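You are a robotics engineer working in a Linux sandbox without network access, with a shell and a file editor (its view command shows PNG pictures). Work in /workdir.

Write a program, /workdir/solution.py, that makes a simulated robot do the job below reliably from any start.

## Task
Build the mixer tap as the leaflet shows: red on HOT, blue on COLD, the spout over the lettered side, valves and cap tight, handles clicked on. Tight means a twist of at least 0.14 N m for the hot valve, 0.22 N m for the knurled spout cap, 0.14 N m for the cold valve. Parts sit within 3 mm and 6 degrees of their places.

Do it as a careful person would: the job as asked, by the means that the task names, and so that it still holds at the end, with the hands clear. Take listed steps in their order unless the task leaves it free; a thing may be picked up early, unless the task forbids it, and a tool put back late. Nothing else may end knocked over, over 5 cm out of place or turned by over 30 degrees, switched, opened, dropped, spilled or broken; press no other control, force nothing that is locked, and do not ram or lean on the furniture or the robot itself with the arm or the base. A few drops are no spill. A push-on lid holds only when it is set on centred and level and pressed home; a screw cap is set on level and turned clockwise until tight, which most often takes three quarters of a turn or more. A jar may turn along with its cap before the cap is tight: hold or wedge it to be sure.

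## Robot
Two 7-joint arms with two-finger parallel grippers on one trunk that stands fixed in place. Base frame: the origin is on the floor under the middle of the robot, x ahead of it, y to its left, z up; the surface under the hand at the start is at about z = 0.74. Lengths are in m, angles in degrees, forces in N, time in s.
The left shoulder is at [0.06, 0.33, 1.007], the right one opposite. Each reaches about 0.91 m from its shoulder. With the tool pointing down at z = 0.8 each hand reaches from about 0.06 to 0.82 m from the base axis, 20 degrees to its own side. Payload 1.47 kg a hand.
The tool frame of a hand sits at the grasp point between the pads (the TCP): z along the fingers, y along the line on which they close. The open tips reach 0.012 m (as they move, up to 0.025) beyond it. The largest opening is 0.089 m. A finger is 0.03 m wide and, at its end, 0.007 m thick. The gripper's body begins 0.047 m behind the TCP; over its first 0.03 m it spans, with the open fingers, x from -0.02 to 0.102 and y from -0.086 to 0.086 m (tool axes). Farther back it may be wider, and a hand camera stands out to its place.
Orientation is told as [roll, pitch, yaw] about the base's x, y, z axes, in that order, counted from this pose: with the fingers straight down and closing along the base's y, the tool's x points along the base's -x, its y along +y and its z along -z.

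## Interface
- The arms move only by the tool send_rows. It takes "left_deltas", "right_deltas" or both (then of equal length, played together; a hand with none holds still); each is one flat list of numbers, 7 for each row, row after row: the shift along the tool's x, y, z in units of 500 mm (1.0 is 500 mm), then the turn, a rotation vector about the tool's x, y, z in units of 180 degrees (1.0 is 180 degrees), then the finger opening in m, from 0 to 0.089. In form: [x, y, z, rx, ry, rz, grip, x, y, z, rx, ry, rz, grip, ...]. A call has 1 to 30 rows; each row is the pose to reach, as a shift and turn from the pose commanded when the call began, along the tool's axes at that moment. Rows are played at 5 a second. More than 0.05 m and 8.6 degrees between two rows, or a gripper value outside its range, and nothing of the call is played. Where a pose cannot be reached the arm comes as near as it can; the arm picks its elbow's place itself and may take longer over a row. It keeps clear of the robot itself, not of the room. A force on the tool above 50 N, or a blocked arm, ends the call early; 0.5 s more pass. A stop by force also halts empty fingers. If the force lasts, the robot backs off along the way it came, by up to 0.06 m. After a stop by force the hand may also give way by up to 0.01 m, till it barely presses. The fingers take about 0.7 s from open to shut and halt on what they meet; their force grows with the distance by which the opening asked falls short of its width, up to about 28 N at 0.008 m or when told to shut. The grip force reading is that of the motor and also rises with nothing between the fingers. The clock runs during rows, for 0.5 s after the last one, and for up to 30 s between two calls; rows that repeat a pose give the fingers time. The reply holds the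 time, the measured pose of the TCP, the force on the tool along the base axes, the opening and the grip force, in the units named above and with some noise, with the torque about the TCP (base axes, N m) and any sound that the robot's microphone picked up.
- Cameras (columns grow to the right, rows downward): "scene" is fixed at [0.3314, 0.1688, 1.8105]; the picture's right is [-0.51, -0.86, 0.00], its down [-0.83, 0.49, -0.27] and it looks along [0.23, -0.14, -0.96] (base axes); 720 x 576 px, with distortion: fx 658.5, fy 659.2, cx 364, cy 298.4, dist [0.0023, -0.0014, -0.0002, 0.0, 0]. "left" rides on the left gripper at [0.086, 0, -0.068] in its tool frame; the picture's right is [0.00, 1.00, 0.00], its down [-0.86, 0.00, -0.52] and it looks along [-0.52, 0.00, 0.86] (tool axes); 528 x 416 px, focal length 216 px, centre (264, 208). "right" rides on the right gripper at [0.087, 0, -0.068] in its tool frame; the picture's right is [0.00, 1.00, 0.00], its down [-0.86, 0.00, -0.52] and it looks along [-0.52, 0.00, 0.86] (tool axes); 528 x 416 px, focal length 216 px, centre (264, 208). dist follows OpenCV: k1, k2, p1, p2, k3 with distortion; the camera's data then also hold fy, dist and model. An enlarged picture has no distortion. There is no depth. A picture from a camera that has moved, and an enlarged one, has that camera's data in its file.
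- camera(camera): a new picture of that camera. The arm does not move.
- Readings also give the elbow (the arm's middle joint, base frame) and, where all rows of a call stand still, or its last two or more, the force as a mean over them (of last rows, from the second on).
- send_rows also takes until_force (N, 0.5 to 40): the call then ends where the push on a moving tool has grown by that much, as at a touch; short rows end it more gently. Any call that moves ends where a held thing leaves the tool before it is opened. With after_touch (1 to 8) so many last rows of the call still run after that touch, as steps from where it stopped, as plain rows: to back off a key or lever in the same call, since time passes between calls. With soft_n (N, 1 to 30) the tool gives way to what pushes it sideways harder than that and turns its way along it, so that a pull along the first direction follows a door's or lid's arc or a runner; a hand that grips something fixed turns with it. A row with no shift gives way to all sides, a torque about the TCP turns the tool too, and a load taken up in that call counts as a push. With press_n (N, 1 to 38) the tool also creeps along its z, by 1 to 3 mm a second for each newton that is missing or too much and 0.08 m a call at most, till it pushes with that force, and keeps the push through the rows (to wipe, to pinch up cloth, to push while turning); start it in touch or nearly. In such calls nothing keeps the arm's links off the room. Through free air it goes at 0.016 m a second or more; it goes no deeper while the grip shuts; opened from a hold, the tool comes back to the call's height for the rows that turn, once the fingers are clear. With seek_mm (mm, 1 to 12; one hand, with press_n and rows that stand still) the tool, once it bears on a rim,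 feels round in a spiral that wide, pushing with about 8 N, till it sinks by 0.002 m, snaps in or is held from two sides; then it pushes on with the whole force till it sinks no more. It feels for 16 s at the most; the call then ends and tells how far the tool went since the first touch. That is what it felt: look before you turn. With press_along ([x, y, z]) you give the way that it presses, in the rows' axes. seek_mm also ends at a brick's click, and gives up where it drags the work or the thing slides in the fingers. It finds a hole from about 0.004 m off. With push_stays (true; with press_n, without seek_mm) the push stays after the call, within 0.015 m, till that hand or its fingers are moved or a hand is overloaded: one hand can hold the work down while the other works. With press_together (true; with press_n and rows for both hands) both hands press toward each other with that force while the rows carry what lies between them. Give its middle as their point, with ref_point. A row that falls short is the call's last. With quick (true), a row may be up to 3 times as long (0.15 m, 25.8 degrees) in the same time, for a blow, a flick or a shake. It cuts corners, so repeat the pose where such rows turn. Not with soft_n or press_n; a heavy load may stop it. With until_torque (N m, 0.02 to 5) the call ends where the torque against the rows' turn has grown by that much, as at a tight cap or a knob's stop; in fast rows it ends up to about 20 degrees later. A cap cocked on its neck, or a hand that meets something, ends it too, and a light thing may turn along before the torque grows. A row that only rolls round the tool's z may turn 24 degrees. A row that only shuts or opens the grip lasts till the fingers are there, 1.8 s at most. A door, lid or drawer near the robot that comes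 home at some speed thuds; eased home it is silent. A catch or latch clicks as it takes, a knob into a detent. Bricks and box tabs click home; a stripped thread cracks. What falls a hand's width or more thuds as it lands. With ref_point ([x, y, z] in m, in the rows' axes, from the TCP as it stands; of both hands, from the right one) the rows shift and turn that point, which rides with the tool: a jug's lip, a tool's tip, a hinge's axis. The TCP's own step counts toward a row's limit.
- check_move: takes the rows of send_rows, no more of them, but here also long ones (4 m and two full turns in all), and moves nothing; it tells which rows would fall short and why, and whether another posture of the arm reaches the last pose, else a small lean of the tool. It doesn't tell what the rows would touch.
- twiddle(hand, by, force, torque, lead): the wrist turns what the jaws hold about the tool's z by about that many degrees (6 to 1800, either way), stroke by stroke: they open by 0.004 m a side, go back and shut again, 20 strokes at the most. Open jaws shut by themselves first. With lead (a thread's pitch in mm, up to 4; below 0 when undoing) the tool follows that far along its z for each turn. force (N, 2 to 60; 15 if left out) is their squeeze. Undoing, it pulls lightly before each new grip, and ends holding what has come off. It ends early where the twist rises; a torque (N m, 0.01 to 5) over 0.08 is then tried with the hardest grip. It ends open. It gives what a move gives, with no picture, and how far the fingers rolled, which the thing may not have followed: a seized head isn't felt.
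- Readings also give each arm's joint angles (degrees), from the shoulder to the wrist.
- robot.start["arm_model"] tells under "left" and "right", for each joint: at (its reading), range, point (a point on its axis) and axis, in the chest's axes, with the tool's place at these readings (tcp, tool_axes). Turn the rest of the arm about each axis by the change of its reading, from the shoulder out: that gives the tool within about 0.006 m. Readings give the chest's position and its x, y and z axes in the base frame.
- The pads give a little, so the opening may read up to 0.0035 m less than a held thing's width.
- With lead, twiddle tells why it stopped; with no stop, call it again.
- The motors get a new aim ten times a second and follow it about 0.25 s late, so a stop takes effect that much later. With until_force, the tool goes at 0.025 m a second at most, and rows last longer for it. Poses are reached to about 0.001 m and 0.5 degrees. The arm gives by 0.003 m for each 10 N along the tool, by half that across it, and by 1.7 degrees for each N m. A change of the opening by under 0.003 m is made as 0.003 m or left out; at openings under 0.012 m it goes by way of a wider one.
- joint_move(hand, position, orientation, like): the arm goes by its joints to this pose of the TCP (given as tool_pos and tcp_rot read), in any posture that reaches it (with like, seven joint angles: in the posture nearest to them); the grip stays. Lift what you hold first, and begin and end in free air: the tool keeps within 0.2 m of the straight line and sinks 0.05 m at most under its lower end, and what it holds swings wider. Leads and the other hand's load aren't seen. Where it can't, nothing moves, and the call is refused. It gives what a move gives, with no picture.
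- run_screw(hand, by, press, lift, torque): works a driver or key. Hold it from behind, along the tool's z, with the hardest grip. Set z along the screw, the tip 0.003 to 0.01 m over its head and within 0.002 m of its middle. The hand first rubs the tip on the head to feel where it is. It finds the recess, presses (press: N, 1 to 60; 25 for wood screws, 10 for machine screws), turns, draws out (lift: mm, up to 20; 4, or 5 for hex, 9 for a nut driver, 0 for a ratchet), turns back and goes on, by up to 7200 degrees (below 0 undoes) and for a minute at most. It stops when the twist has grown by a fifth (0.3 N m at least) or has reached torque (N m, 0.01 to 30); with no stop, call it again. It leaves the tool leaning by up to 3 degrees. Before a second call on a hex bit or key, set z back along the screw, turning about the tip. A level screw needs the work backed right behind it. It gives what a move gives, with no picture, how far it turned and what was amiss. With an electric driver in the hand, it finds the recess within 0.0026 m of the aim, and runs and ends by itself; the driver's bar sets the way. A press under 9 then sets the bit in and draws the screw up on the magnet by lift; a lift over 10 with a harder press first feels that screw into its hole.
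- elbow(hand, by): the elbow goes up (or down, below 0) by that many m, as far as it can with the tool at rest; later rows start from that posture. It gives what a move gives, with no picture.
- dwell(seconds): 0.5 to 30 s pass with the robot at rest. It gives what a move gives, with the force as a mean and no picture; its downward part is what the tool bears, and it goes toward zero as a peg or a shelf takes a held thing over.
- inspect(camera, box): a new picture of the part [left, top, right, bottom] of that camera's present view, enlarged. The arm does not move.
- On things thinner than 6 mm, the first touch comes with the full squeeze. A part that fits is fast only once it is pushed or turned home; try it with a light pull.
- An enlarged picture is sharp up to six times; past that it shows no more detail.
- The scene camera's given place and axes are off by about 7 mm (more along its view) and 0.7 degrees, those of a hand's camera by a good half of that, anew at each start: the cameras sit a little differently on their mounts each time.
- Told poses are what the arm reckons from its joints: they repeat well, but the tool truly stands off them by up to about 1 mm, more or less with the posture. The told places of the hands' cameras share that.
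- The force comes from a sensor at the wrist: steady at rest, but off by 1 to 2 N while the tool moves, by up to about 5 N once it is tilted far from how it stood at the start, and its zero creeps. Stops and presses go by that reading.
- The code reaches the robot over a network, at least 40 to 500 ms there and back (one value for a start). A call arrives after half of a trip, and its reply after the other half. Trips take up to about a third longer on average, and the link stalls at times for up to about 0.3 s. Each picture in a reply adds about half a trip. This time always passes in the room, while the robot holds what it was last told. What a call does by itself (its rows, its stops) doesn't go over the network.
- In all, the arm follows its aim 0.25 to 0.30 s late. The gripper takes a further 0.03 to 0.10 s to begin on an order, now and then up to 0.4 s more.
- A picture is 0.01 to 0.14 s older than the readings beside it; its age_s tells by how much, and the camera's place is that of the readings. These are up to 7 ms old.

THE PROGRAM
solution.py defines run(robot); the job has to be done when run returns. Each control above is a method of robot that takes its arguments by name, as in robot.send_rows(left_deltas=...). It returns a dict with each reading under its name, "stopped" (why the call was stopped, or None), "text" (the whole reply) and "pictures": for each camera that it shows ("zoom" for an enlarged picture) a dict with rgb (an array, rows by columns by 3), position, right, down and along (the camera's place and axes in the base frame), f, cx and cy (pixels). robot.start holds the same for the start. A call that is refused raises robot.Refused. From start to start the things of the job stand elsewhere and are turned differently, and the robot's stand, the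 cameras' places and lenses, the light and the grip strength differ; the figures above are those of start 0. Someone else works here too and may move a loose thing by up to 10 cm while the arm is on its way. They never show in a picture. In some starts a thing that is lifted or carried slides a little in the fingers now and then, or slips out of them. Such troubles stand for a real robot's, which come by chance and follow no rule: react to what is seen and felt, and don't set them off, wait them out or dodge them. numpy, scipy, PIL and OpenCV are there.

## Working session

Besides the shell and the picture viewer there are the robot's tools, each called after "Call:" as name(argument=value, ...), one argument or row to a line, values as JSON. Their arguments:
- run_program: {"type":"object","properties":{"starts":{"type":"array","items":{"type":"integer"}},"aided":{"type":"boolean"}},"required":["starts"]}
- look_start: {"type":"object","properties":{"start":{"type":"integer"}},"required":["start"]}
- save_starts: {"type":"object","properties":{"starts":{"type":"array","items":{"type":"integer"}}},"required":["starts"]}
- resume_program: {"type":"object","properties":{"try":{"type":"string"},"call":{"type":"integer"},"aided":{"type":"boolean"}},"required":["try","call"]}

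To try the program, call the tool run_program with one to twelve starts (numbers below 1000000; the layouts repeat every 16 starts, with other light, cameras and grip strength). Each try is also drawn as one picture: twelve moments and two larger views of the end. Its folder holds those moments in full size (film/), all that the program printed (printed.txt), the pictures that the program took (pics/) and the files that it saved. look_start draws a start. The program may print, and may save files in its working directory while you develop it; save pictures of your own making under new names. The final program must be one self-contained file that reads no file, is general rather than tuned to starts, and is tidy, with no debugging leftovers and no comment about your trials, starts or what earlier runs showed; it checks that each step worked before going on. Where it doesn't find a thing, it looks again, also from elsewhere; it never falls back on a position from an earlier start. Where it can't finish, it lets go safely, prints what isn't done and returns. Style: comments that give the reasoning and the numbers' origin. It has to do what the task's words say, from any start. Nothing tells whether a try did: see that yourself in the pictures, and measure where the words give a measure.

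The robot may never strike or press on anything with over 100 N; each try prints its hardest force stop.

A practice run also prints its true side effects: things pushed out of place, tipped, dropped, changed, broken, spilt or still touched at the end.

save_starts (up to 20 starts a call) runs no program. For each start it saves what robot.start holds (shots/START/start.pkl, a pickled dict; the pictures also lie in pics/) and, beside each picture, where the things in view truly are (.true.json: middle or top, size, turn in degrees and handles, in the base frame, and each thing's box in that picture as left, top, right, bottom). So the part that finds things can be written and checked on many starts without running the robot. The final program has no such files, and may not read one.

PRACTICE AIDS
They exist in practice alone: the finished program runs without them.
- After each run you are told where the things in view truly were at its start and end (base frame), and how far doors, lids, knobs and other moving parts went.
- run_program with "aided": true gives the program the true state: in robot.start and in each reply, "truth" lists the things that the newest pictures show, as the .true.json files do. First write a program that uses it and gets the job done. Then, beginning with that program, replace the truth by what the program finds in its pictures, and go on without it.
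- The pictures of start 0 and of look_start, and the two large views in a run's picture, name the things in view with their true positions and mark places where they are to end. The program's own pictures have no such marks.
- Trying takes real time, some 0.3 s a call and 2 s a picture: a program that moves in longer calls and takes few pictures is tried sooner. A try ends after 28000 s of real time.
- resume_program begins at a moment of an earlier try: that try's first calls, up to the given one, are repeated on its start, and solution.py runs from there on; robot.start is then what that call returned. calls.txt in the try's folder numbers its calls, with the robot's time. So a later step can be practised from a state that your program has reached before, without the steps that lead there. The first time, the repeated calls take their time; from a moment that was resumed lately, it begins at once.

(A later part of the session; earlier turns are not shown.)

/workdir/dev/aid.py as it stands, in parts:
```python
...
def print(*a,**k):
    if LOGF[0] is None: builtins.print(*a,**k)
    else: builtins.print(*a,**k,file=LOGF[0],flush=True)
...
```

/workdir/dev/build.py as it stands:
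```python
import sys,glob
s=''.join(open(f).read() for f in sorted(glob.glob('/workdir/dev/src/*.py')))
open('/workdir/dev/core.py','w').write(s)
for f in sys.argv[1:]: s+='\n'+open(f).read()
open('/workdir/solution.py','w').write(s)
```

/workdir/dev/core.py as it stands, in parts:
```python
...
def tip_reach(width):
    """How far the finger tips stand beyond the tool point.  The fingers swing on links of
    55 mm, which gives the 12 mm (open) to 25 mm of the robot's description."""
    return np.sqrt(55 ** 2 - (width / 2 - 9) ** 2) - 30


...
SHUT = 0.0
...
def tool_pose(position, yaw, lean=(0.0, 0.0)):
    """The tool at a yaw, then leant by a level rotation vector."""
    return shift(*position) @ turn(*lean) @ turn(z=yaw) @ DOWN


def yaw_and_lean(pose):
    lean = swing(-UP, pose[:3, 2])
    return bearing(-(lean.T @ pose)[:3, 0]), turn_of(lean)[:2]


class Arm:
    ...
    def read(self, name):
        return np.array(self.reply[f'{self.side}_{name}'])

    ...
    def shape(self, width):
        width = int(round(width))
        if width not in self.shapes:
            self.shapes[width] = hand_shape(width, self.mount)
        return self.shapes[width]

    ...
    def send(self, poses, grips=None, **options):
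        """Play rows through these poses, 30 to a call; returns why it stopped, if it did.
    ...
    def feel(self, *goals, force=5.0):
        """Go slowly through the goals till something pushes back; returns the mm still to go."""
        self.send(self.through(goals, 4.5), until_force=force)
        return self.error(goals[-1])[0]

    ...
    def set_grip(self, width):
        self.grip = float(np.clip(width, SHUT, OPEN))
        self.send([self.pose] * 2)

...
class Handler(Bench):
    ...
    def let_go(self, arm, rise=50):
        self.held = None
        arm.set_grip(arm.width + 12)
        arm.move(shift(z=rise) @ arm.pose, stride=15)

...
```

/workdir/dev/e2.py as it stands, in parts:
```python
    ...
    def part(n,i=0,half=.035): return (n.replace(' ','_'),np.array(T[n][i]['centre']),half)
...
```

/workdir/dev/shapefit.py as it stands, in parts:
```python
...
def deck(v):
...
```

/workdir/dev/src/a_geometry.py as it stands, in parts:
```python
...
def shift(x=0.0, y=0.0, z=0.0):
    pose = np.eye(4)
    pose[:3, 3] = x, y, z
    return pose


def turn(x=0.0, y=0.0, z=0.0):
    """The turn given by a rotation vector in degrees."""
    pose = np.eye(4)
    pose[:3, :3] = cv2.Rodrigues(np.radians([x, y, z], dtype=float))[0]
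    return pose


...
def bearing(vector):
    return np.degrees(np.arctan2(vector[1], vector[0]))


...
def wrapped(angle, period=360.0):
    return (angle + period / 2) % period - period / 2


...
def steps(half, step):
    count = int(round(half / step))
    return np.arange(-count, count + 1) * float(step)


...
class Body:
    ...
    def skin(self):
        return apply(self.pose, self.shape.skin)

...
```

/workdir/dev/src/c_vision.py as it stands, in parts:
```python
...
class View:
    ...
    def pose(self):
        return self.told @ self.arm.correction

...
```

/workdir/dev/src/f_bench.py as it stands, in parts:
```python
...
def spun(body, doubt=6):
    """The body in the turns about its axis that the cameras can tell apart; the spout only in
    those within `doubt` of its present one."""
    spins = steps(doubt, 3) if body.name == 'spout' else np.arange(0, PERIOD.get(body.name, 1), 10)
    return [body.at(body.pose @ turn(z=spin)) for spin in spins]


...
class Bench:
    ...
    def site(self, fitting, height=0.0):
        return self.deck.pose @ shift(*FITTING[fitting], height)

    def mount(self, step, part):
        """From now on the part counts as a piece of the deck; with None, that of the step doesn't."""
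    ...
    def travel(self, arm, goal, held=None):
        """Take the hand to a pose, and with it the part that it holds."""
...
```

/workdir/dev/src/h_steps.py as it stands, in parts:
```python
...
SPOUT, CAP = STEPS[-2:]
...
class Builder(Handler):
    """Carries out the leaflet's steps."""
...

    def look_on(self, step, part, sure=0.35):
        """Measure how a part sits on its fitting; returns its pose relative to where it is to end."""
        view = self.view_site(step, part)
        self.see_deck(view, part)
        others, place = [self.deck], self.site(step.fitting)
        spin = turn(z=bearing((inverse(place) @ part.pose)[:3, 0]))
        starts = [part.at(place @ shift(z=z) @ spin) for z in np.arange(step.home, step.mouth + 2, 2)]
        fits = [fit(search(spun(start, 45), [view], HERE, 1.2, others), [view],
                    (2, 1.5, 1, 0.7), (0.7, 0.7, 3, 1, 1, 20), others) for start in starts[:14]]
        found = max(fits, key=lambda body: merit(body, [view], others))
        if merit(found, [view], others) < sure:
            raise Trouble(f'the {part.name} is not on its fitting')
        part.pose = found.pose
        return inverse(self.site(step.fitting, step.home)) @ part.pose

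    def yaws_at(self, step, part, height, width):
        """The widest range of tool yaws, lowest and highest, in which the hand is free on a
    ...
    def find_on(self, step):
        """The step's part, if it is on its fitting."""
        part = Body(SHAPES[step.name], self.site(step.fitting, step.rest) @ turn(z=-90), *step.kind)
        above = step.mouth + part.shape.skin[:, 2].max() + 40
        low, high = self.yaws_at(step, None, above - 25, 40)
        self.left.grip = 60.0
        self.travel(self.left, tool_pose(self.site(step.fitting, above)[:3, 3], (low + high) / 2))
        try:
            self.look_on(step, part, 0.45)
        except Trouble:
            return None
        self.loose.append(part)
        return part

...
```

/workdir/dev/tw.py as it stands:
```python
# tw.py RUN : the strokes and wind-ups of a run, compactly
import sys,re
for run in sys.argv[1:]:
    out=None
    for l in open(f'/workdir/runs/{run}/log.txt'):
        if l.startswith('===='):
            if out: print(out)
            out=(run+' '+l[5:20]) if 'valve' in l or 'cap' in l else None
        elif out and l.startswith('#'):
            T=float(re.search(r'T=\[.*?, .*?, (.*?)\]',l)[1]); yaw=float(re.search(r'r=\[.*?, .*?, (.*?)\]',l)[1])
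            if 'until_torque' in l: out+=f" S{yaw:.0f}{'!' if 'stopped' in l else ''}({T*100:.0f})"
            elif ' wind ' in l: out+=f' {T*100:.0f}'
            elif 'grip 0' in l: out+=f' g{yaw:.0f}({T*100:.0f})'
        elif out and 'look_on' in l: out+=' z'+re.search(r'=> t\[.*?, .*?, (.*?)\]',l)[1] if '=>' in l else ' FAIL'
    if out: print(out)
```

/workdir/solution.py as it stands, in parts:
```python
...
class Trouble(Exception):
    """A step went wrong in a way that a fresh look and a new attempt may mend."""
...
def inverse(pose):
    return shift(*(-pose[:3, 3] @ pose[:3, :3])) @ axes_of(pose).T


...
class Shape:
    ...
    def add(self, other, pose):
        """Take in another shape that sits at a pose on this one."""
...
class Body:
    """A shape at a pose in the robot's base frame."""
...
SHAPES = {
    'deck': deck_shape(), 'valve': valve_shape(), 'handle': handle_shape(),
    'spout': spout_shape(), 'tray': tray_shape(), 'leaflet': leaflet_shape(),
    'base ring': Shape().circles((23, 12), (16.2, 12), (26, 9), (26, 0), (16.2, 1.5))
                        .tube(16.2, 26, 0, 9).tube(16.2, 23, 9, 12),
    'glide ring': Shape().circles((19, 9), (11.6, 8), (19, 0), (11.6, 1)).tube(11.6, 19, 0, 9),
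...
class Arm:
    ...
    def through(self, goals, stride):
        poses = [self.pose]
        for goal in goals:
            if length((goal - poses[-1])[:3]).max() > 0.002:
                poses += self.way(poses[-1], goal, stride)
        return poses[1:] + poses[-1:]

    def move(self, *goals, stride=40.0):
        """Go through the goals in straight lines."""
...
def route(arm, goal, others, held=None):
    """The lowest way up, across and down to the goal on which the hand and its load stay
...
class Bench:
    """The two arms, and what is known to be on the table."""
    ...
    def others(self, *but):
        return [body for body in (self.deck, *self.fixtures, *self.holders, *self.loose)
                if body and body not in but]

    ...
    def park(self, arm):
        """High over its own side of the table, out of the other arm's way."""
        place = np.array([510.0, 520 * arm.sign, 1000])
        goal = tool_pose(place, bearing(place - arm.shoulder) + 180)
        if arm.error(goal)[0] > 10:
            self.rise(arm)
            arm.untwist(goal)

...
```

View /workdir/pics/a.png

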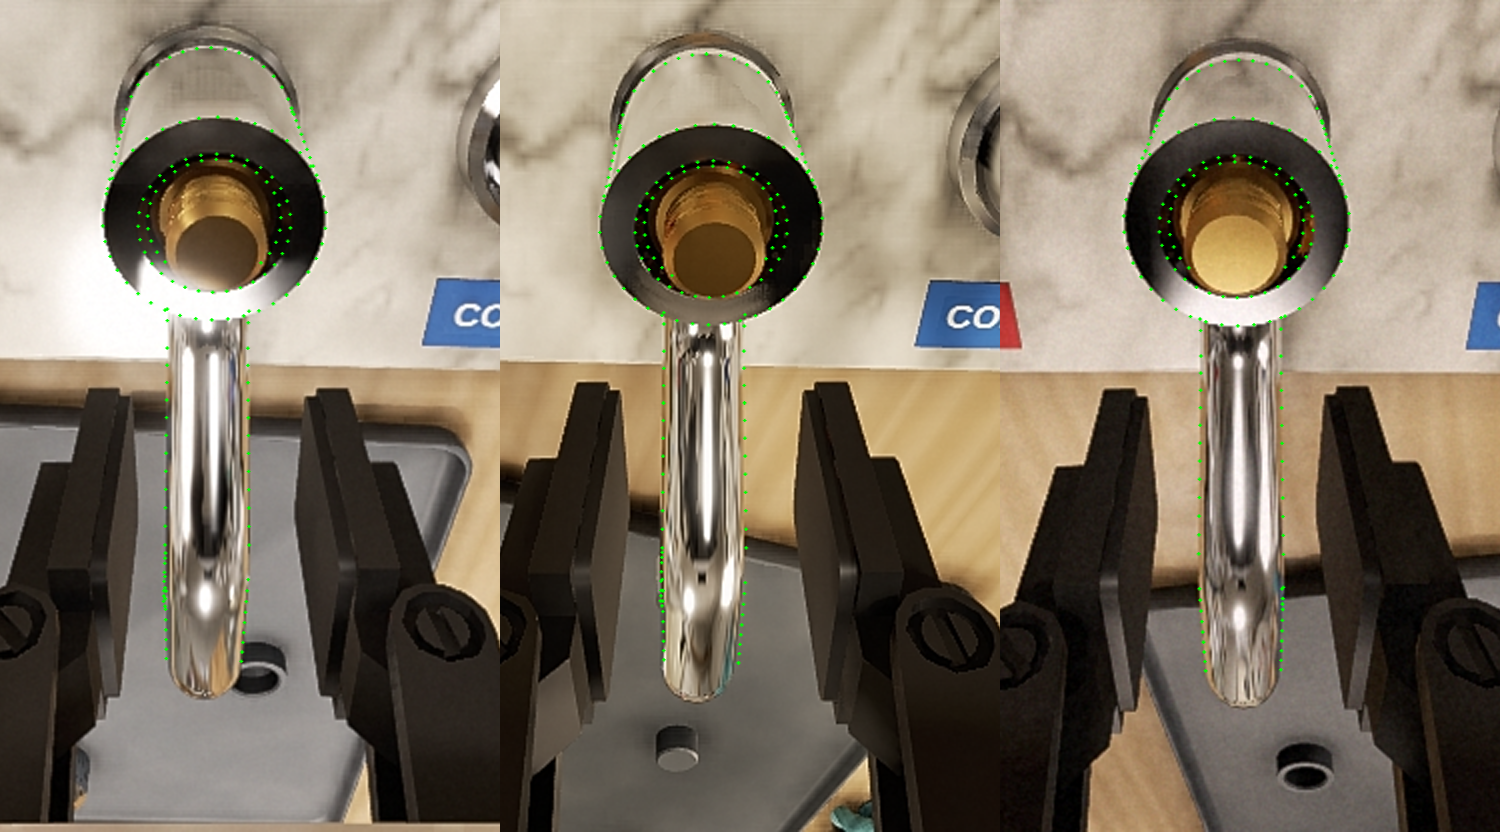

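```bash
cd /workdir/dev; python3 - <<'E'
p='src/h_steps.py'; s=open(p).read()
s=s.replace('''    def look_on(self, step, part, sure=0.35):
        """Measure how a part sits on its fitting; returns its pose relative to where it is to end."""
        view''','''    def hover(self, step, part):
        """Take the open hand over a fitting, with the camera looking along the deck."""
        above = step.mouth + part.shape.skin[:, 2].max() + 40
        low, high = self.yaws_at(step, part, above - 25, 40)
        yaw = (low + high) / 2 + wrapped(bearing(self.deck.pose[:3, 0]) - (low + high) / 2, 180)
        self.left.grip = 60.0
        self.travel(self.left, tool_pose(self.site(step.fitting, above)[:3, 3], np.clip(yaw, low, high)))

    def look_on(self, step, part, sure=0.35):
        """Measure how a part sits on its fitting; returns its pose relative to where it is to end."""
        if step is SPOUT:
            self.hover(step, part)      # seen end on, the neck's reflections pass for its outline
        view''')
s=s.replace('''        above = step.mouth + part.shape.skin[:, 2].max() + 40
        low, high = self.yaws_at(step, None, above - 25, 40)
        self.left.grip = 60.0
        self.travel(self.left, tool_pose(self.site(step.fitting, above)[:3, 3], (low + high) / 2))
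        try:''','''        self.hover(step, part)
        try:''')
open(p,'w').write(s)
p='src/f_bench.py'; s=open(p).read()
s=s.replace("spins = steps(doubt, 3) if","spins = steps(doubt, 2) if")
open(p,'w').write(s)
E
cat > x5.py <<'E'
_go=go
def go(robot):
    jobs=[]; init=Builder.__init__
    def keep(s,r): init(s,r); jobs.append(s)
    Builder.__init__=keep
    _go(robot)
    job=jobs[0]; builtins.print(len(job.fitted),'fitted')
    if len(job.fitted)<11: return
    arm=job.left; low,high=job.yaws_at(CAP,None,99.5,48)
    job.mount(CAP,None); part=job.loose[-1]; part.pose=job.site('post',95)
    low,high=job.yaws_at(CAP,part,99.5,48)
    tool=tool_pose(job.site('post',99.5+tip_reach(38))[:3,3],(low+high)/2-20)
    arm.grip=52.; job.travel(arm,shift(z=45)@tool); arm.feel(shift(z=40)@tool,tool); arm.send([tool]*3)
    zero=arm.read('torque')[2]; arm.set_grip(SHUT); y0=yaw_and_lean(arm.pose)[0]; out='UNDO'
    for by in [-2]*25+[2]*32:
        arm.send([arm.pose@turn(z=by/2)@shift(z=by/480)]+[arm.pose@turn(z=by)@shift(z=by/240)]*3)
        out+=f" {wrapped(yaw_and_lean(arm.pose)[0]-y0):.0f}:{(arm.read('torque')[2]-zero)*100:.0f}"
    print(out); job.let_go(arm)
E
sed -n 1,200p aid.py | grep -n "def \|class " ; cd ..; python3 dev/build.py dev/aid.py dev/aid2.py dev/x5.py; cd dev; cat dryall.sh; timeout 550 sh dryall.sh 2>&1 | tail -20 | cut -c1-200
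```

```text
5:def print(*a,**k):
8:class Recorder:
9:    def __init__(s, robot):
11:    def __getattr__(s,name):
12:        def call(**k):
19:    def dump(s):
21:def fmt(P): return 't'+str(np.round(P[:3,3],2).tolist())+' r'+str(np.round(turn_of(P),1).tolist())
22:def state(arm,tag=''):
26:def truth_bodies(truth):
43:def run(robot):
cd /workdir/dev; (python3 dry.py 0 1 2 3 4 5 6 7 > /tmp/a.txt 2>&1 &  python3 dry.py 8 9 10 11 12 13 14 15 > /tmp/b.txt 2>&1; wait); cat /tmp/a.txt /tmp/b.txt | cut -c1-300
0 7s 412s !ease-0.07 drawn0 |ba L8 |ba L10 |va L3/35 L10 |va R3/15e L3/30 L10 |sh L10 |sh R9 L6 |ha L10 |ha R9 L6 |gl L10 |sp R3 L5/11 |ca L10
1 13s 384s drawn0 |ba L10 |ba L10 |va L10/15 L2/25 L9 |va L4/35 L10 |sh L10 |sh R10 L7 |ha L10 |ha L3 |gl L10 |sp R10 L6/11 |ca L10
2 11s 392s drawn0 |ba L10 |ba L10 |va L5/15n L4/25 L10 |va R10 L5/25 L10 |sh L10 |sh L3 |ha L10 |ha L6 |gl L10 |sp R5 L6/11 |ca L10
3 15s 410s drawn0 |ba L8 |ba L10 |va L10/15 L3/35 L10 |va L8 R6/25 L10 |sh L10 |sh R8 L6 |ha L9 |ha L10 |gl L10 |sp R7 L6/11 |ca L10
4 11s 453s drawn42 |ba L8 |ba L10 |va L5/35 L7 |va R3/15e R6/30 L10 |sh L9 |sh R10 L10 |ha L5 |ha R9/12 L9 |gl L8 |sp R2 L6/11 |ca L10/24 L10
5 7s 388s drawn0 |ba L10 |ba L10 |va L4/35 L10 |va L8/55 L10 |sh L8 |sh R9 L10 |ha L8 |ha R10 L10 |gl L10 |sp R6 L4/11 |ca L10
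6 11s 397s !ease-0.09 drawn0 |ba L10 |ba L10 |va L3n L3/35 L10 |va R8/35 L8 |sh L10 |sh R10 L7 |ha L9 |ha L3 |gl L10 |sp R10 L6/11 |ca L10
7 10s 420s drawn0 |ba L10 |ba L10 |va L9/15 R7/35 L7 |va L4/35 L10 |sh L4 |sh R10 L7 |ha L10 |ha L3 |gl L10 |sp R5 L6/11 |ca L10
8 7s 392s !ease-0.21 drawn0 |ba L8 |ba L10 |va L2/35n L10 |va L3/35 L10 |sh L10 |sh R8 L8 |ha L10 |ha R8 L8 |gl L10 |sp R3 L5/11 |ca L10
9 9s 389s drawn0 |ba L10 |ba L10 |va L2e L3/35 L10 |va R2/25n L9 |sh L10 |sh R10 L7 |ha L10 |ha L5 |gl L10 |sp R7 L6/11 |ca L10
10 10s 406s !ease-0.49 drawn0 |ba L8 |ba L8 |va L3/15e L3/35 L10 |va L4/25 L6 |sh L10 |sh R10 L7 |ha L10 |ha R10 L5 |gl L10 |sp R5 L6/11 |ca L10
11 9s 377s !ease-0.16 drawn0 |ba L8 |ba L10 |va L5/60 L7 |va R5/35 L9 |sh L4 |sh R10 L8 |ha L6 |ha L3 |gl L10 |sp R7 L6/11 |ca L10
12 8s 373s !ease-0.19 drawn0 |ba L8 |ba L10 |va L2/35 L10 |va R4/30 L7 |sh L8 |sh R9 L6 |ha L10 |ha L7 |gl L10 |sp R5 L6/11 |ca L10
13 12s 405s !ease-0.39 !ease-0.07 drawn0 |ba L8 |ba L10 |va L3/15e R6/35 L8 |va L7/15 R6/35 L8 |sh L4 |sh R9 L8 |ha L10 |ha L7 |gl L10 |sp R9 L6/11 |ca L10
14 8s 422s !ease-0.52 drawn42 |ba L7 |ba R10 L7 |va L5/25 L6 |va L5/25 L10 |sh L7 |sh R10 L8 |ha L5 |ha R9 L7 |gl L10 |sp R7 L5/11 |ca L10
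15 7s 431s !ease-0.19 drawn0 |ba L8 |ba L9 |va L3/35 L10 |va R3/15e L3/35 L10 |sh L9/24 L8 |sh R9 L6 |ha L10 |ha R9 L6 |gl L10 |sp R3 L5/11 |ca L10
```

Call:
run_program(
  starts=[32,33,35,38,42,44,45,47],
)

```text
start 32: the program ran to its end; ended at 947 s after 501 calls; force stops 0; side effects: none; picture: runs/017_start32/film.png
truly, at the start (base frame, m): marble tap deck middle [0.596, 0.082, 0.794], turned -5.0 degrees; chrome base ring middle [0.534, 0.325, 0.75], turned -96.0 degrees; chrome shroud middle [0.551, 0.494, 0.762], turned -96.0 degrees; chrome base ring middle [0.534, -0.129, 0.75], turned -82.0 degrees; chrome shroud middle [0.557, -0.298, 0.762], turned -82.0 degrees; white glide ring middle [0.638, 0.405, 0.748], turned -96.0 degrees; swan neck spout middle [0.673, -0.257, 0.779], turned 8.0 degrees; hot valve middle [0.498, 0.479, 0.757], turned -96.0 degrees; hot cross handle middle [0.629, 0.316, 0.758], turned -96.0 degrees; cold valve middle [0.511, -0.2, 0.757], turned 156.0 degrees; cold cross handle middle [0.629, -0.117, 0.758], turned -82.0 degrees; knurled spout cap middle [0.646, 0.49, 0.755], turned -96.0 degrees; first tap tray middle [0.618, 0.407, 0.747], turned -96.0 degrees; second tap tray middle [0.621, -0.209, 0.753], turned -82.0 degrees
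truly, at the end (base frame, m): marble tap deck middle [0.596, 0.081, 0.794], turned -5.0 degrees; chrome base ring middle [0.51, 0.103, 0.779], turned -117.0 degrees; chrome shroud middle [0.509, 0.103, 0.803], turned -107.0 degrees; chrome base ring middle [0.684, 0.087, 0.779], turned -73.0 degrees; chrome shroud middle [0.685, 0.087, 0.803], turned -25.0 degrees; white glide ring middle [0.598, 0.095, 0.785], turned -132.0 degrees; swan neck spout middle [0.591, 0.041, 0.825], turned -7.0 degrees; hot valve middle [0.509, 0.103, 0.81], turned -180.0 degrees; hot cross handle middle [0.509, 0.103, 0.838], turned -95.0 degrees; cold valve middle [0.684, 0.088, 0.81], turned 180.0 degrees; cold cross handle middle [0.684, 0.088, 0.838], turned -5.0 degrees; knurled spout cap middle [0.597, 0.095, 0.846], turned -142.0 degrees; first tap tray middle [0.618, 0.407, 0.747], turned -96.0 degrees; second tap tray middle [0.621, -0.209, 0.753], turned -82.0 degrees
11 fitted
AttributeError: 'NoneType' object has no attribute 'name'

start 33: the program ran to its end; ended at 877 s after 440 calls; force stops 0; side effects: none; picture: runs/017_start33/film.png
truly, at the start (base frame, m): marble tap deck middle [0.634, 0.201, 0.794], turned -83.0 degrees; chrome base ring middle [0.58, 0.422, 0.75], turned -90.0 degrees; chrome shroud middle [0.488, 0.598, 0.758], turned 157.0 degrees; chrome base ring middle [0.58, -0.022, 0.75], turned -90.0 degrees; chrome shroud middle [0.58, -0.192, 0.762], turned -90.0 degrees; white glide ring middle [0.675, 0.512, 0.748], turned -90.0 degrees; swan neck spout middle [0.7, -0.167, 0.779], turned 0.0 degrees; hot valve middle [0.581, 0.556, 0.757], turned 124.0 degrees; hot cross handle middle [0.675, 0.422, 0.758],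 turned -90.0 degrees; cold valve middle [0.384, -0.054, 0.753], turned -31.0 degrees; cold cross handle middle [0.675, -0.022, 0.758], turned -90.0 degrees; knurled spout cap middle [0.675, 0.597, 0.755], turned -90.0 degrees; second tap tray middle [0.655, -0.112, 0.753], turned -90.0 degrees
truly, at the end (base frame, m): marble tap deck middle [0.634, 0.201, 0.794], turned -83.0 degrees; chrome base ring middle [0.638, 0.29, 0.779], turned -99.0 degrees; chrome shroud middle [0.637, 0.29, 0.803], turned 118.0 degrees; chrome base ring middle [0.659, 0.115, 0.779], turned -64.0 degrees; chrome shroud middle [0.658, 0.115, 0.803], turned -53.0 degrees; white glide ring middle [0.648, 0.202, 0.785], turned -101.0 degrees; swan neck spout middle [0.594, 0.197, 0.825], turned -85.0 degrees; hot valve middle [0.637, 0.29, 0.81], turned 88.0 degrees; hot cross handle middle [0.637, 0.29, 0.838], turned -83.0 degrees; cold valve middle [0.658, 0.115, 0.81], turned -33.0 degrees; cold cross handle middle [0.658, 0.115, 0.838], turned -83.0 degrees; knurled spout cap middle [0.648, 0.202, 0.846], turned -139.0 degrees; first tap tray middle [0.655, 0.512, 0.747], turned -90.0 degrees
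11 fitted
AttributeError: 'NoneType' object has no attribute 'name'

start 35: the program ran to its end; ended at 1274 s after 541 calls; force stops 0; side effects: none; picture: runs/017_start35/film.png
truly, at the start (base frame, m): marble tap deck middle [0.633, 0.215, 0.794], turned 177.0 degrees; chrome base ring middle [0.53, 0.372, 0.75], turned -90.0 degrees; chrome shroud middle [0.507, 0.575, 0.762], turned -72.0 degrees; chrome base ring middle [0.511, -0.071, 0.75], turned -92.0 degrees; chrome shroud middle [0.506, -0.241, 0.762], turned -92.0 degrees; white glide ring middle [0.625, 0.462, 0.748], turned -90.0 degrees; swan neck spout middle [0.627, -0.22, 0.779], turned -2.0 degrees; hot valve middle [0.411, 0.419, 0.753], turned -33.0 degrees; hot cross handle middle [0.625, 0.372, 0.758], turned -90.0 degrees; cold valve middle [0.434, -0.12, 0.756], turned 74.0 degrees; cold cross handle middle [0.606, -0.074, 0.758], turned -92.0 degrees; knurled spout cap middle [0.625, 0.547, 0.755], turned -90.0 degrees; second tap tray middle [0.583, -0.164, 0.753], turned -92.0 degrees; teal t-shirt middle [0.863, -0.26, 0.772], its own corners (two of the hem, then the upper outer ends) [[0.784, -0.265, 0.741], [0.856, -0.256, 0.741], [0.912, -0.359, 0.741], [0.808, -0.183, 0.741]], the middle of its top edge [0.947, -0.283, 0.745], 21% lying open
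truly, at the end (base frame, m): marble tap deck middle [0.633, 0.215, 0.794], turned 177.0 degrees; chrome base ring middle [0.72, 0.197, 0.779], turned -103.0 degrees; chrome shroud middle [0.721, 0.196, 0.803], turned -120.0 degrees; chrome base ring middle [0.545, 0.205, 0.779], turned -64.0 degrees; chrome shroud middle [0.545, 0.205, 0.803], turned -49.0 degrees; white glide ring middle [0.632, 0.201, 0.785], turned -156.0 degrees; swan neck spout middle [0.636, 0.255, 0.825], turned 175.0 degrees; hot valve middle [0.72, 0.196, 0.81], turned -87.0 degrees; hot cross handle middle [0.72, 0.196, 0.838], turned -93.0 degrees; cold valve middle [0.544, 0.205, 0.81], turned -102.0 degrees; cold cross handle middle [0.544, 0.205, 0.838], turned -93.0 degrees; knurled spout cap middle [0.632, 0.201, 0.846], turned -132.0 degrees; first tap tray middle [0.605, 0.462, 0.747], turned -90.0 degrees; second tap tray middle [0.583, -0.163, 0.753], turned -92.0 degrees
11 fitted
AttributeError: 'NoneType' object has no attribute 'name'

start 38: the program ran to its end; ended at 1069 s after 512 calls; force stops 0; side effects: none; picture: runs/017_start38/film.png
truly, at the start (base frame, m): marble tap deck middle [0.692, 0.201, 0.794], turned -107.0 degrees; chrome base ring middle [0.557, 0.433, 0.75], turned -95.0 degrees; chrome shroud middle [0.572, 0.603, 0.762], turned -95.0 degrees; chrome base ring middle [0.58, -0.022, 0.75], turned -90.0 degrees; chrome shroud middle [0.58, -0.192, 0.762], turned -90.0 degrees; white glide ring middle [0.66, 0.515, 0.748], turned -95.0 degrees; swan neck spout middle [0.7, -0.167, 0.779], turned 0.0 degrees; hot valve middle [0.486, 0.478, 0.756], turned 70.0 degrees; hot cross handle middle [0.652, 0.425, 0.758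], turned -95.0 degrees; cold valve middle [0.451, -0.034, 0.753], turned 149.0 degrees; cold cross handle middle [0.675, -0.022, 0.758], turned -90.0 degrees; knurled spout cap middle [0.667, 0.599, 0.755], turned -95.0 degrees; second tap tray middle [0.655, -0.112, 0.753], turned -90.0 degrees
truly, at the end (base frame, m): marble tap deck middle [0.692, 0.201, 0.794], turned -107.0 degrees; chrome base ring middle [0.731, 0.281, 0.779], turned -112.0 degrees; chrome shroud middle [0.731, 0.281, 0.803], turned -127.0 degrees; chrome base ring middle [0.679, 0.112, 0.779], turned -92.0 degrees; chrome shroud middle [0.679, 0.113, 0.803], turned -45.0 degrees; white glide ring middle [0.705, 0.196, 0.785], turned -99.0 degrees; swan neck spout middle [0.654, 0.214, 0.825], turned -109.0 degrees; hot valve middle [0.731, 0.28, 0.81], turned -11.0 degrees; hot cross handle middle [0.731, 0.28, 0.838], turned -107.0 degrees; cold valve middle [0.679, 0.112, 0.81], turned 62.0 degrees; cold cross handle middle [0.679, 0.112, 0.838], turned -106.0 degrees; knurled spout cap middle [0.705, 0.196, 0.846], turned -142.0 degrees; first tap tray middle [0.64, 0.516, 0.747], turned -95.0 degrees
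11 fitted
AttributeError: 'NoneType' object has no attribute 'name'

start 42: the program ran to its end; ended at 886 s after 450 calls; force stops 0; side effects: none; picture: runs/017_start42/film.png
truly, at the start (base frame, m): marble tap deck middle [0.635, 0.104, 0.794], turned 8.0 degrees; chrome base ring middle [0.518, 0.312, 0.75], turned -101.0 degrees; chrome shroud middle [0.534, 0.527, 0.762], turned 1.0 degrees; chrome base ring middle [0.58, -0.122, 0.75], turned -90.0 degrees; chrome shroud middle [0.58, -0.292, 0.762], turned -90.0 degrees; white glide ring middle [0.628, 0.383, 0.748], turned -101.0 degrees; swan neck spout middle [0.7, -0.267, 0.779], turned 0.0 degrees; hot valve middle [0.515, 0.423, 0.757], turned 136.0 degrees; hot cross handle middle [0.611, 0.294, 0.758], turned -101.0 degrees; cold valve middle [0.447, -0.165, 0.753], turned -14.0 degrees; cold cross handle middle [0.675, -0.122, 0.758], turned -90.0 degrees; knurled spout cap middle [0.644, 0.466, 0.755], turned -101.0 degrees
truly, at the end (base frame, m): marble tap deck middle [0.635, 0.104, 0.794], turned 8.0 degrees; chrome base ring middle [0.545, 0.105, 0.779], turned -123.0 degrees; chrome shroud middle [0.546, 0.105, 0.803], turned -52.0 degrees; chrome base ring middle [0.721, 0.131, 0.779], turned -67.0 degrees; chrome shroud middle [0.72, 0.131, 0.803], turned -22.0 degrees; white glide ring middle [0.634, 0.118, 0.785], turned -153.0 degrees; swan neck spout middle [0.64, 0.064, 0.825], turned 7.0 degrees; hot valve middle [0.546, 0.105, 0.81], turned 177.0 degrees; hot cross handle middle [0.546, 0.105, 0.838], turned -81.0 degrees; cold valve middle [0.72, 0.13, 0.81], turned -34.0 degrees; cold cross handle middle [0.72, 0.13, 0.838], turned -81.0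 degrees; knurled spout cap middle [0.633, 0.118, 0.846], turned -148.0 degrees; first tap tray middle [0.608, 0.386, 0.747], turned -101.0 degrees; second tap tray middle [0.654, -0.213, 0.753], turned -90.0 degrees
11 fitted
AttributeError: 'NoneType' object has no attribute 'name'

start 44: the program ran to its end; ended at 905 s after 481 calls; force stops 0; side effects: none; picture: runs/017_start44/film.png
truly, at the start (base frame, m): marble tap deck middle [0.609, 0.167, 0.794], turned -175.0 degrees; chrome base ring middle [0.524, 0.369, 0.75], turned -89.0 degrees; chrome shroud middle [0.435, 0.557, 0.758], turned 4.0 degrees; chrome base ring middle [0.53, -0.072, 0.75], turned -90.0 degrees; chrome shroud middle [0.53, -0.242, 0.762], turned -90.0 degrees; white glide ring middle [0.618, 0.46, 0.748], turned -89.0 degrees; swan neck spout middle [0.65, -0.217, 0.779], turned 0.0 degrees; hot valve middle [0.499, 0.547, 0.757], turned -176.0 degrees; hot cross handle middle [0.619, 0.37, 0.758], turned -89.0 degrees; cold valve middle [0.406, -0.152, 0.753], turned 22.0 degrees; cold cross handle middle [0.625, -0.072, 0.758], turned -90.0 degrees; knurled spout cap middle [0.616, 0.545, 0.755], turned -89.0 degrees; second tap tray middle [0.605, -0.162, 0.753], turned -90.0 degrees; first tap tray middle [0.598, 0.46, 0.747], turned -89.0 degrees
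truly, at the end (base frame, m): marble tap deck middle [0.609, 0.167, 0.794], turned -175.0 degrees; chrome base ring middle [0.698, 0.161, 0.779], turned -114.0 degrees; chrome shroud middle [0.698, 0.161, 0.803], turned -36.0 degrees; chrome base ring middle [0.523, 0.145, 0.779], turned -70.0 degrees; chrome shroud middle [0.523, 0.145, 0.803], turned -23.0 degrees; white glide ring middle [0.609, 0.153, 0.785], turned -116.0 degrees; swan neck spout middle [0.606, 0.207, 0.825], turned -177.0 degrees; hot valve middle [0.698, 0.161, 0.81], turned -155.0 degrees; hot cross handle middle [0.698, 0.161, 0.838], turned -85.0 degrees; cold valve middle [0.522, 0.145, 0.81], turned 41.0 degrees; cold cross handle middle [0.522, 0.145, 0.838], turned -85.0 degrees; knurled spout cap middle [0.61, 0.153, 0.846], turned -140.0 degrees; first tap tray middle [0.598, 0.46, 0.747], turned -89.0 degrees
11 fitted
AttributeError: 'NoneType' object has no attribute 'name'

start 45: the program ran to its end; ended at 907 s after 460 calls; force stops 0; side effects: none; picture: runs/017_start45/film.png
truly, at the start (base frame, m): marble tap deck middle [0.594, 0.152, 0.794], turned -95.0 degrees; chrome base ring middle [0.53, 0.372, 0.75], turned -90.0 degrees; chrome shroud middle [0.395, 0.392, 0.758], turned 170.0 degrees; chrome base ring middle [0.53, -0.072, 0.75], turned -90.0 degrees; chrome shroud middle [0.53, -0.242, 0.762], turned -90.0 degrees; white glide ring middle [0.625, 0.462, 0.748], turned -90.0 degrees; swan neck spout middle [0.65, -0.217, 0.779], turned 0.0 degrees; hot valve middle [0.49, 0.557, 0.757], turned 167.0 degrees; hot cross handle middle [0.625, 0.372, 0.758], turned -90.0 degrees; cold valve middle [0.454, -0.182, 0.756], turned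 69.0 degrees; cold cross handle middle [0.625, -0.072, 0.758], turned -90.0 degrees; knurled spout cap middle [0.625, 0.547, 0.755], turned -90.0 degrees; second tap tray middle [0.605, -0.162, 0.753], turned -90.0 degrees; teal t-shirt middle [0.863, -0.26, 0.772], its own corners (two of the hem, then the upper outer ends) [[0.784, -0.265, 0.741], [0.856, -0.256, 0.741], [0.912, -0.359, 0.741], [0.808, -0.183, 0.741]], the middle of its top edge [0.947, -0.283, 0.745], 21% lying open
truly, at the end (base frame, m): marble tap deck middle [0.594, 0.152, 0.794], turned -95.0 degrees; chrome base ring middle [0.615, 0.238, 0.779], turned -109.0 degrees; chrome shroud middle [0.615, 0.239, 0.803], turned 150.0 degrees; chrome base ring middle [0.601, 0.063, 0.779], turned -79.0 degrees; chrome shroud middle [0.601, 0.062, 0.803], turned -32.0 degrees; white glide ring middle [0.608, 0.151, 0.785], turned -97.0 degrees; swan neck spout middle [0.554, 0.155, 0.825], turned -96.0 degrees; hot valve middle [0.615, 0.238, 0.81], turned 75.0 degrees; hot cross handle middle [0.615, 0.238, 0.838], turned -94.0 degrees; cold valve middle [0.6, 0.063, 0.81], turned 62.0 degrees; cold cross handle middle [0.6, 0.063, 0.838], turned -95.0 degrees; knurled spout cap middle [0.608, 0.151, 0.846], turned -134.0 degrees; first tap tray middle [0.605, 0.462, 0.747], turned -90.0 degrees; second tap tray middle [0.605, -0.162, 0.753], turned -90.0 degrees
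11 fitted
AttributeError: 'NoneType' object has no attribute 'name'

start 47: the program ran to its end; ended at 1256 s after 517 calls; force stops 0; side effects: none; picture: runs/017_start47/film.png
truly, at the start (base frame, m): marble tap deck middle [0.577, 0.058, 0.794], turned 4.0 degrees; chrome base ring middle [0.53, 0.272, 0.75], turned -90.0 degrees; chrome shroud middle [0.339, 0.294, 0.758], turned 137.0 degrees; chrome base ring middle [0.53, -0.172, 0.75], turned -90.0 degrees; chrome shroud middle [0.53, -0.342, 0.762], turned -90.0 degrees; white glide ring middle [0.625, 0.362, 0.748], turned -90.0 degrees; swan neck spout middle [0.65, -0.317, 0.779], turned 0.0 degrees; hot valve middle [0.424, 0.302, 0.753], turned -22.0 degrees; hot cross handle middle [0.625, 0.272, 0.758], turned -90.0 degrees; cold valve middle [0.504, -0.243, 0.757], turned -48.0 degrees; cold cross handle middle [0.625, -0.172, 0.758], turned -90.0 degrees; knurled spout cap middle [0.625, 0.447, 0.755], turned -90.0 degrees; second tap tray middle [0.605, -0.262, 0.753], turned -90.0 degrees; first tap tray middle [0.605, 0.362, 0.747], turned -90.0 degrees
truly, at the end (base frame, m): marble tap deck middle [0.577, 0.058, 0.794], turned 4.0 degrees; chrome base ring middle [0.488, 0.066, 0.779], turned -112.0 degrees; chrome shroud middle [0.488, 0.067, 0.803], turned 97.0 degrees; chrome base ring middle [0.664, 0.078, 0.779], turned -89.0 degrees; chrome shroud middle [0.664, 0.078, 0.803], turned -11.0 degrees; white glide ring middle [0.577, 0.072, 0.785], turned -119.0 degrees; swan neck spout middle [0.579, 0.018, 0.825], turned 2.0 degrees; hot valve middle [0.488, 0.066, 0.81], turned -49.0 degrees; hot cross handle middle [0.488, 0.066, 0.838],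 turned -86.0 degrees; cold valve middle [0.664, 0.078, 0.81], turned -35.0 degrees; cold cross handle middle [0.664, 0.078, 0.838], turned 4.0 degrees; knurled spout cap middle [0.576, 0.072, 0.846], turned -141.0 degrees; first tap tray middle [0.605, 0.362, 0.747], turned -90.0 degrees; second tap tray middle [0.605, -0.262, 0.753], turned -90.0 degrees; teal t-shirt middle [0.863, -0.36, 0.772], its own corners (two of the hem, then the upper outer ends) [[0.784, -0.365, 0.741], [0.856, -0.356, 0.741], [0.912, -0.459, 0.741], [0.808, -0.283, 0.741]], the middle of its top edge [0.947, -0.383, 0.745], 21% lying open
11 fitted
AttributeError: 'NoneType' object has no attribute 'name'
```

```bash
cd /workdir; grep -E "^(red|blue|base|shr|gl|sp|cap|Look|Draw|Not|The).*\.$" runs/017_start*/log.txt | cut -c1-200; grep -h "look_on.*spout" runs/017_start*/log.txt | sed 's/.*\] 0/0/' | awk '{print $1,$NF}' | tr '\n' ' '; cd dev; python3 tw.py 017_start32 017_start33 017_start35 017_start38 017_start42 017_start44 017_start45 017_start47 | grep cap | sed 's/ g-\?[0-9]*(-\?[0-9]*) S[0-9-]*([0-9-]*)/./g' | cut -c1-250
```

```text
runs/017_start32/log.txt:shroud on HOT: the shroud is not where it was.
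runs/017_start32/log.txt:The tap is built.
runs/017_start33/log.txt:The tap is built.
runs/017_start35/log.txt:red valve on HOT: the left arm stopped in row 6 (left hand): the held thing left the tool; the commanded pose is now the measured one.
runs/017_start35/log.txt:blue handle on COLD: the left arm stopped in row 1 (left hand): the held thing left the tool; the commanded pose is now the measured one.
runs/017_start35/log.txt:The tap is built.
runs/017_start38/log.txt:shroud on COLD: the shroud is not where it was.
runs/017_start38/log.txt:The tap is built.
runs/017_start42/log.txt:The tap is built.
runs/017_start44/log.txt:cap on the post: the cap is not where it was.
runs/017_start44/log.txt:The tap is built.
runs/017_start45/log.txt:The tap is built.
runs/017_start47/log.txt:base ring on COLD: the left arm stopped in row 5 (left hand): the held thing left the tool; the commanded pose is now the measured one.
runs/017_start47/log.txt:The tap is built.
0.72 -88.7] 0.61 -91.6] 0.66 -91.7] 0.68 -90.0] 0.68 -91.8] 0.68 -91.8] 0.66 -89.8] 0.6 -91.4] 0.61 -91.5] 0.68 -89.3] 0.59 -91.6] 0.59 -91.6] 0.71 -89.6] 0.63 -91.6] 0.62 -91.4] 0.69 -89.0] 0.56 -91.6] 0.56 -91.5] 0.72 -88.3] 0.71 -91.2] 0.72 -91.2] 0.67 -88.9] 0.6 -91.8] 0.59 -91.8] 017_start32 cap on the post g-150(0) z3.67.... g-69(-3) S-90!(-15) g-74(2) 31 21 27 17 23 24 30 33 40 39 z-0.02
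017_start33 cap on the post g135(1) z4.0.... g-58(-2) S-76!(-11) g-60(15) 33 39 42 z-0.06
017_start35 cap on the post g-150(0) z3.97.... g-58(-5) S-72!(-10) g-57(8) 1 16 38 33 20 11 23 23 19 39 24 43 z-0.15
017_start38 cap on the post g-75(2) z3.65.... g-56(5) S-66!(-13) g-66(-6) 32 30 20 24 23 22 24 28 39 25 33 23 33 29 18 23 14 6 28 33 S-132!(6) g-57(-15) 19 -11 29 44 35 42 z0.37
017_start42 cap on the post g-135(1) z3.48.... g-66(4) S-74!(-7) g-74(6) 43 33 32 z-0.35
017_start44 cap on the post FAIL g-45(1) z4.34.... g-63(2) S-76!(0) g-62(10) -7 18 16 38 33 30 28 26 29 17 37 14 45 40 42 z-0.17
017_start45 cap on the post g120(2) z3.78.... g-64(6) S-74!(-5) g-74(10) -5 9 6 6 28 34 43 39 z0.52
017_start47 cap on the post g-135(2) z3.86.... g-72(5) S-92!(-13) g-77(19) 18 27 7 25 28 30 35 41 28 37 30 z-0.06
```

```bash
cd /workdir; grep -B4 -A7 "left the tool; the commanded pose is now the measured one\.$" runs/017_start35/log.txt runs/017_start47/log.txt -h | cut -c1-260; sed -n 1,25p dev/aid.py | cut -c1-220; sed -n 43,60p dev/aid.py
```

```text
   sight #100 valve t[-0.22, -1.94, -0.97] r[0.9, 1.5, -0.7] 0.83  
#101 {'until_force': 5.0} t=219.7 p=[414.5, 425.6, 768.8] r=[-0.9, -13.4, -122.1] F=[-0.2, 0.1, -0.2] T=[-0.04, -0.01, -0.01] w=44.3 gf=0.1 
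#102 grip 0 t=221.3 p=[414.6, 425.7, 769.1] r=[-0.9, -13.4, -122.1] F=[-0.2, 0.4, 0.0] T=[-0.08, 0.0, 0.0] w=30.0 gf=28.0 
#104 {} t=225.1 p=[433.3, 247.8, 799.1] r=[-0.8, -13.3, -123.7] F=[0.1, 0.2, 0.2] T=[-0.05, 0.02, -0.01] w=0.0 gf=21.9 stopped in row 6 (left hand): the held thing left the tool; 
red valve on HOT: the left arm stopped in row 6 (left hand): the held thing left the tool; the commanded pose is now the measured one.
   see_deck #108 deck t[-0.79, 0.75, -0.01] r[0.0, -0.0, 0.1] 0.73  
   look_on #108 valve t[0.0, -0.0, 0.0] r[0.0, 0.0, 0.0] 0.21 FAIL 
survey #148 leaf[782,172,871] tray[604,464,747] tray[584,-165,747] peg[625,-281,754] coll[509,-156,749] coll[530,458,749] glid[625,463,749] spou[628,-165,777] hand[625,373,758] hand[607,-74,758] shro[506,-241,762] valv[435,-120,756]77 cap[624,548,756] shro[506
plan left valve red -35 0.28 (30, 7.0, [30.0, -19.0], [490.0, 50.0])
plan right valve red -35 0.0 
   sight #151 valve t[0.13, -0.13, -0.58] r[-0.6, 0.1, -1.2] 0.74  
#152 {'until_force': 5.0} t=339.1 p=[410.3, 256.1, 771.1] r=[1.7, -34.8, 57.6] F=[-0.4, 0.5, 0.0] T=[-0.03, -0.1, -0.04] w=44.1 gf=0.1 
--
   sight #358 handle t[-1.41, 0.31, -0.0] r[-0.0, 0.0, 0.4] 0.72  
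#359 {'until_force': 5.0} t=834.9 p=[606.0, -72.5, 774.8] r=[0.1, 0.1, 178.7] F=[0.0, 0.0, 0.6] T=[-0.02, -0.01, 0.0] w=71.2 gf=0.0 
#360 grip 0 t=836.7 p=[606.3, -73.5, 775.6] r=[0.2, 0.0, 178.6] F=[-1.9, -1.2, 2.8] T=[-0.02, 0.05, 0.02] w=56.1 gf=28.0 
#362 {} t=839.5 p=[607.3, -73.6, 796.4] r=[0.3, 0.2, 178.6] F=[-0.4, 0.5, 4.4] T=[0.03, 0.09, 0.0] w=0.0 gf=21.9 stopped in row 1 (left hand): the held thing left the tool; 
blue handle on COLD: the left arm stopped in row 1 (left hand): the held thing left the tool; the commanded pose is now the measured one.
   see_deck #366 deck t[-0.18, -1.12, -0.0] r[-0.0, 0.0, -0.1] 0.69  
   look_on #366 handle t[0.0, -0.0, -0.0] r[0.0, 0.0, 0.0] 0.12 FAIL 
survey #406 leaf[782,172,871] tray[604,463,747] tray[584,-164,747] peg[625,-281,754] coll[530,458,749] coll[509,-155,749] glid[625,463,749] hand[607,-73,758] spou[628,-164,777] cap[624,548,756]
plan left handle blue 0 0.98 (57, 7.0, [-0.0, -0.0], [544.0, 206.0])
   sight #408 handle t[-2.03, 0.25, -0.0] r[-0.0, -0.0, -0.2] 0.75  
#409 {'until_force': 5.0} t=947.5 p=[606.0, -72.6, 775.3] r=[0.1, -0.2, -90.8] F=[0.3, -0.3, 0.3] T=[0.02, 0.04, 0.0] w=70.8 gf=0.1 
#410 grip 0 t=949.9 p=[606.0, -72.5, 775.5] r=[0.1, -0.2, -90.8] F=[0.2, -0.2, 0.4] T=[0.01, 0.04, 0.0] w=56.1 gf=27.9 
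--
   sight #88 base ring t[-0.38, -0.06, 0.0] r[-0.0, 0.0, 0.0] 0.79  
#89 {'until_force': 5.0} t=195.7 p=[528.6, -173.4, 768.7] r=[0.2, -0.2, -150.3] F=[0.1, 0.0, -0.3] T=[0.0, 0.0, 0.01] w=67.0 gf=0.1 
#90 grip 0 t=197.9 p=[528.7, -173.3, 768.9] r=[0.2, -0.2, -150.3] F=[0.1, 0.2, -0.3] T=[-0.04, 0.01, 0.01] w=51.5 gf=27.9 
#92 {} t=201.4 p=[563.1, -110.2, 862.2] r=[0.2, -0.1, -145.4] F=[0.0, -0.1, -0.4] T=[0.01, 0.0, 0.01] w=0.0 gf=16.4 stopped in row 5 (left hand): the held thing left the tool; 
base ring on COLD: the left arm stopped in row 5 (left hand): the held thing left the tool; the commanded pose is now the measured one.
   see_deck #96 deck t[-0.6, 0.29, -0.0] r[0.0, 0.0, 0.1] 0.8  
   look_on #96 base ring t[0.0, -0.0, 0.0] r[0.0, 0.0, 0.0] 0.22 FAIL 
survey #136 leaf[775,72,871] tray[603,362,747] tray[603,-261,747] peg[650,-379,755] coll[529,-258,749] coll[529,356,749] hand[625,-173,758] glid[624,361,749] valv[423,301,754]89 valv[503,-244,759]87 hand[623,271,758] spou[649,-263,777] base[528,-172,750] shro[
plan left base ring None 0 0.9 (52, 7.0, [0.0, -0.0], [663.0, 76.0])
   sight #138 base ring t[-0.24, 0.03, 0.0] r[0.0, -0.0, 0.0] 0.75  
#139 {'until_force': 5.0} t=314.6 p=[527.5, -172.3, 768.4] r=[0.3, 0.0, -104.8] F=[0.1, 0.0, -0.1] T=[0.01, 0.01, 0.02] w=65.9 gf=0.1 
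#140 grip 0 t=316.5 p=[527.5, -172.3, 768.5] r=[0.3, -0.1, -104.8] F=[0.4, -0.2, 0.1] T=[0.01, 0.05, 0.02] w=51.1 gf=28.1 
# ---- development helpers (not part of the final program)
import pickle, time, traceback
import builtins, sys
LOGF=[None]; NOTES=[]
def print(*a,**k):
    if LOGF[0] is None: builtins.print(*a,**k)
    else: builtins.print(*a,**k,file=LOGF[0],flush=True)
class Recorder:
    def __init__(s, robot):
        s.r=robot; s.Refused=robot.Refused; s.start=robot.start; s.log=[]; s.last=robot.start
    def __getattr__(s,name):
        def call(**k):
            r=getattr(s.r,name)(**k)
            d=dict(r); d['pictures']={c:{a:b for a,b in p.items() if a!='rgb'} for c,p in r.get('pictures',{}).items()}
            s.log.append((name,k,d))
            if 'left_tool_pos' in r: s.last=r
            return r
        return call
    def dump(s):
        pickle.dump((s.start,s.log),open('log.pkl','wb')); pickle.dump(NOTES,open('notes.pkl','wb'))
def fmt(P): return 't'+str(np.round(P[:3,3],2).tolist())+' r'+str(np.round(turn_of(P),1).tolist())
def state(arm,tag=''):
    L,h=arm.reply,arm.side
    extra=[l for l in L['text'].split('\n') if not l.startswith(('t:','left_','right_','chest','left joints','right joints','stopped'))]
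    print(f"#{len(getattr(arm.robot,'log',[]))} {tag} t={L['t']} p={np.round(arm.pose[:3,3],1).tolist()} r={L[h+'_tcp_rot']} F={L[h+'_wrist_force']} T={L[h+'_torque']} w={arm.width:.1f} gf={L[h+'_grasp_force']} {(L['stop
def run(robot):
    robot=Recorder(robot); LOGF[0]=open('log.txt','w')
    try: go(robot)
    except Exception:
        print(traceback.format_exc()); builtins.print(traceback.format_exc().strip().split('\n')[-1])
    finally: robot.dump()
```

```bash
cd /workdir/dev; cat > x6.py <<'E'
# stress: drop each kind of part once on its way
import random, os
DROPPED=set(); CUR=[None]
_travel=Bench.travel
def _trav(s,arm,goal,held=None):
    if held and CUR[0] not in DROPPED and random.random()<.7:
        DROPPED.add(CUR[0]); s.park(s.right if arm is s.left else s.left)
        rows=arm.through(route(arm,goal,s.others(held),held),40.); k=random.randint(1,len(rows))
        before=inverse(arm.pose)@held.pose
        arm.send(rows[:k]+rows[k:k+3],[0.]*k+[arm.width+8]*len(rows[k:k+3]))
        held.pose=arm.pose@before
        arm.set_grip(arm.width+4); arm.move(shift(z=30)@arm.pose); arm.set_grip(0)
        print(f'DROP {held.name} at',(rows[k-1]@before)[:3,3].round().tolist())
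        raise Trouble('forced drop')
    return _travel(s,arm,goal,held)
Bench.travel=_trav
_inst0=Builder.install
def _inst1(s,step,*a,**k):
    CUR[0]=step; ok=_inst0(s,step,*a,**k)
    if not ok: print('FAILED',step)
    return ok
Builder.install=_inst1
E
python3 - <<'E'
s=open('x5.py').read()
s=s.replace("; low,high=job.yaws_at(CAP,None,99.5,48)\n    job.mount(CAP,None); part=job.loose[-1]; part.pose=job.site('post',95)","\n    job.mount(CAP,None); part=Body(SHAPES['cap'],job.site('post',95),'cap'); job.loose.append(part)")
open('x5.py','w').write(s)
E
sed -n 7,12p x5.py; cd ..; python3 dev/build.py dev/aid.py dev/aid2.py dev/x5.py dev/x6.py; python3 -c "import ast;ast.parse(open('solution.py').read())"
```

```text
    job=jobs[0]; builtins.print(len(job.fitted),'fitted')
    if len(job.fitted)<11: return
    arm=job.left
    job.mount(CAP,None); part=Body(SHAPES['cap'],job.site('post',95),'cap'); job.loose.append(part)
    low,high=job.yaws_at(CAP,part,99.5,48)
    tool=tool_pose(job.site('post',99.5+tip_reach(38))[:3,3],(low+high)/2-20)
```

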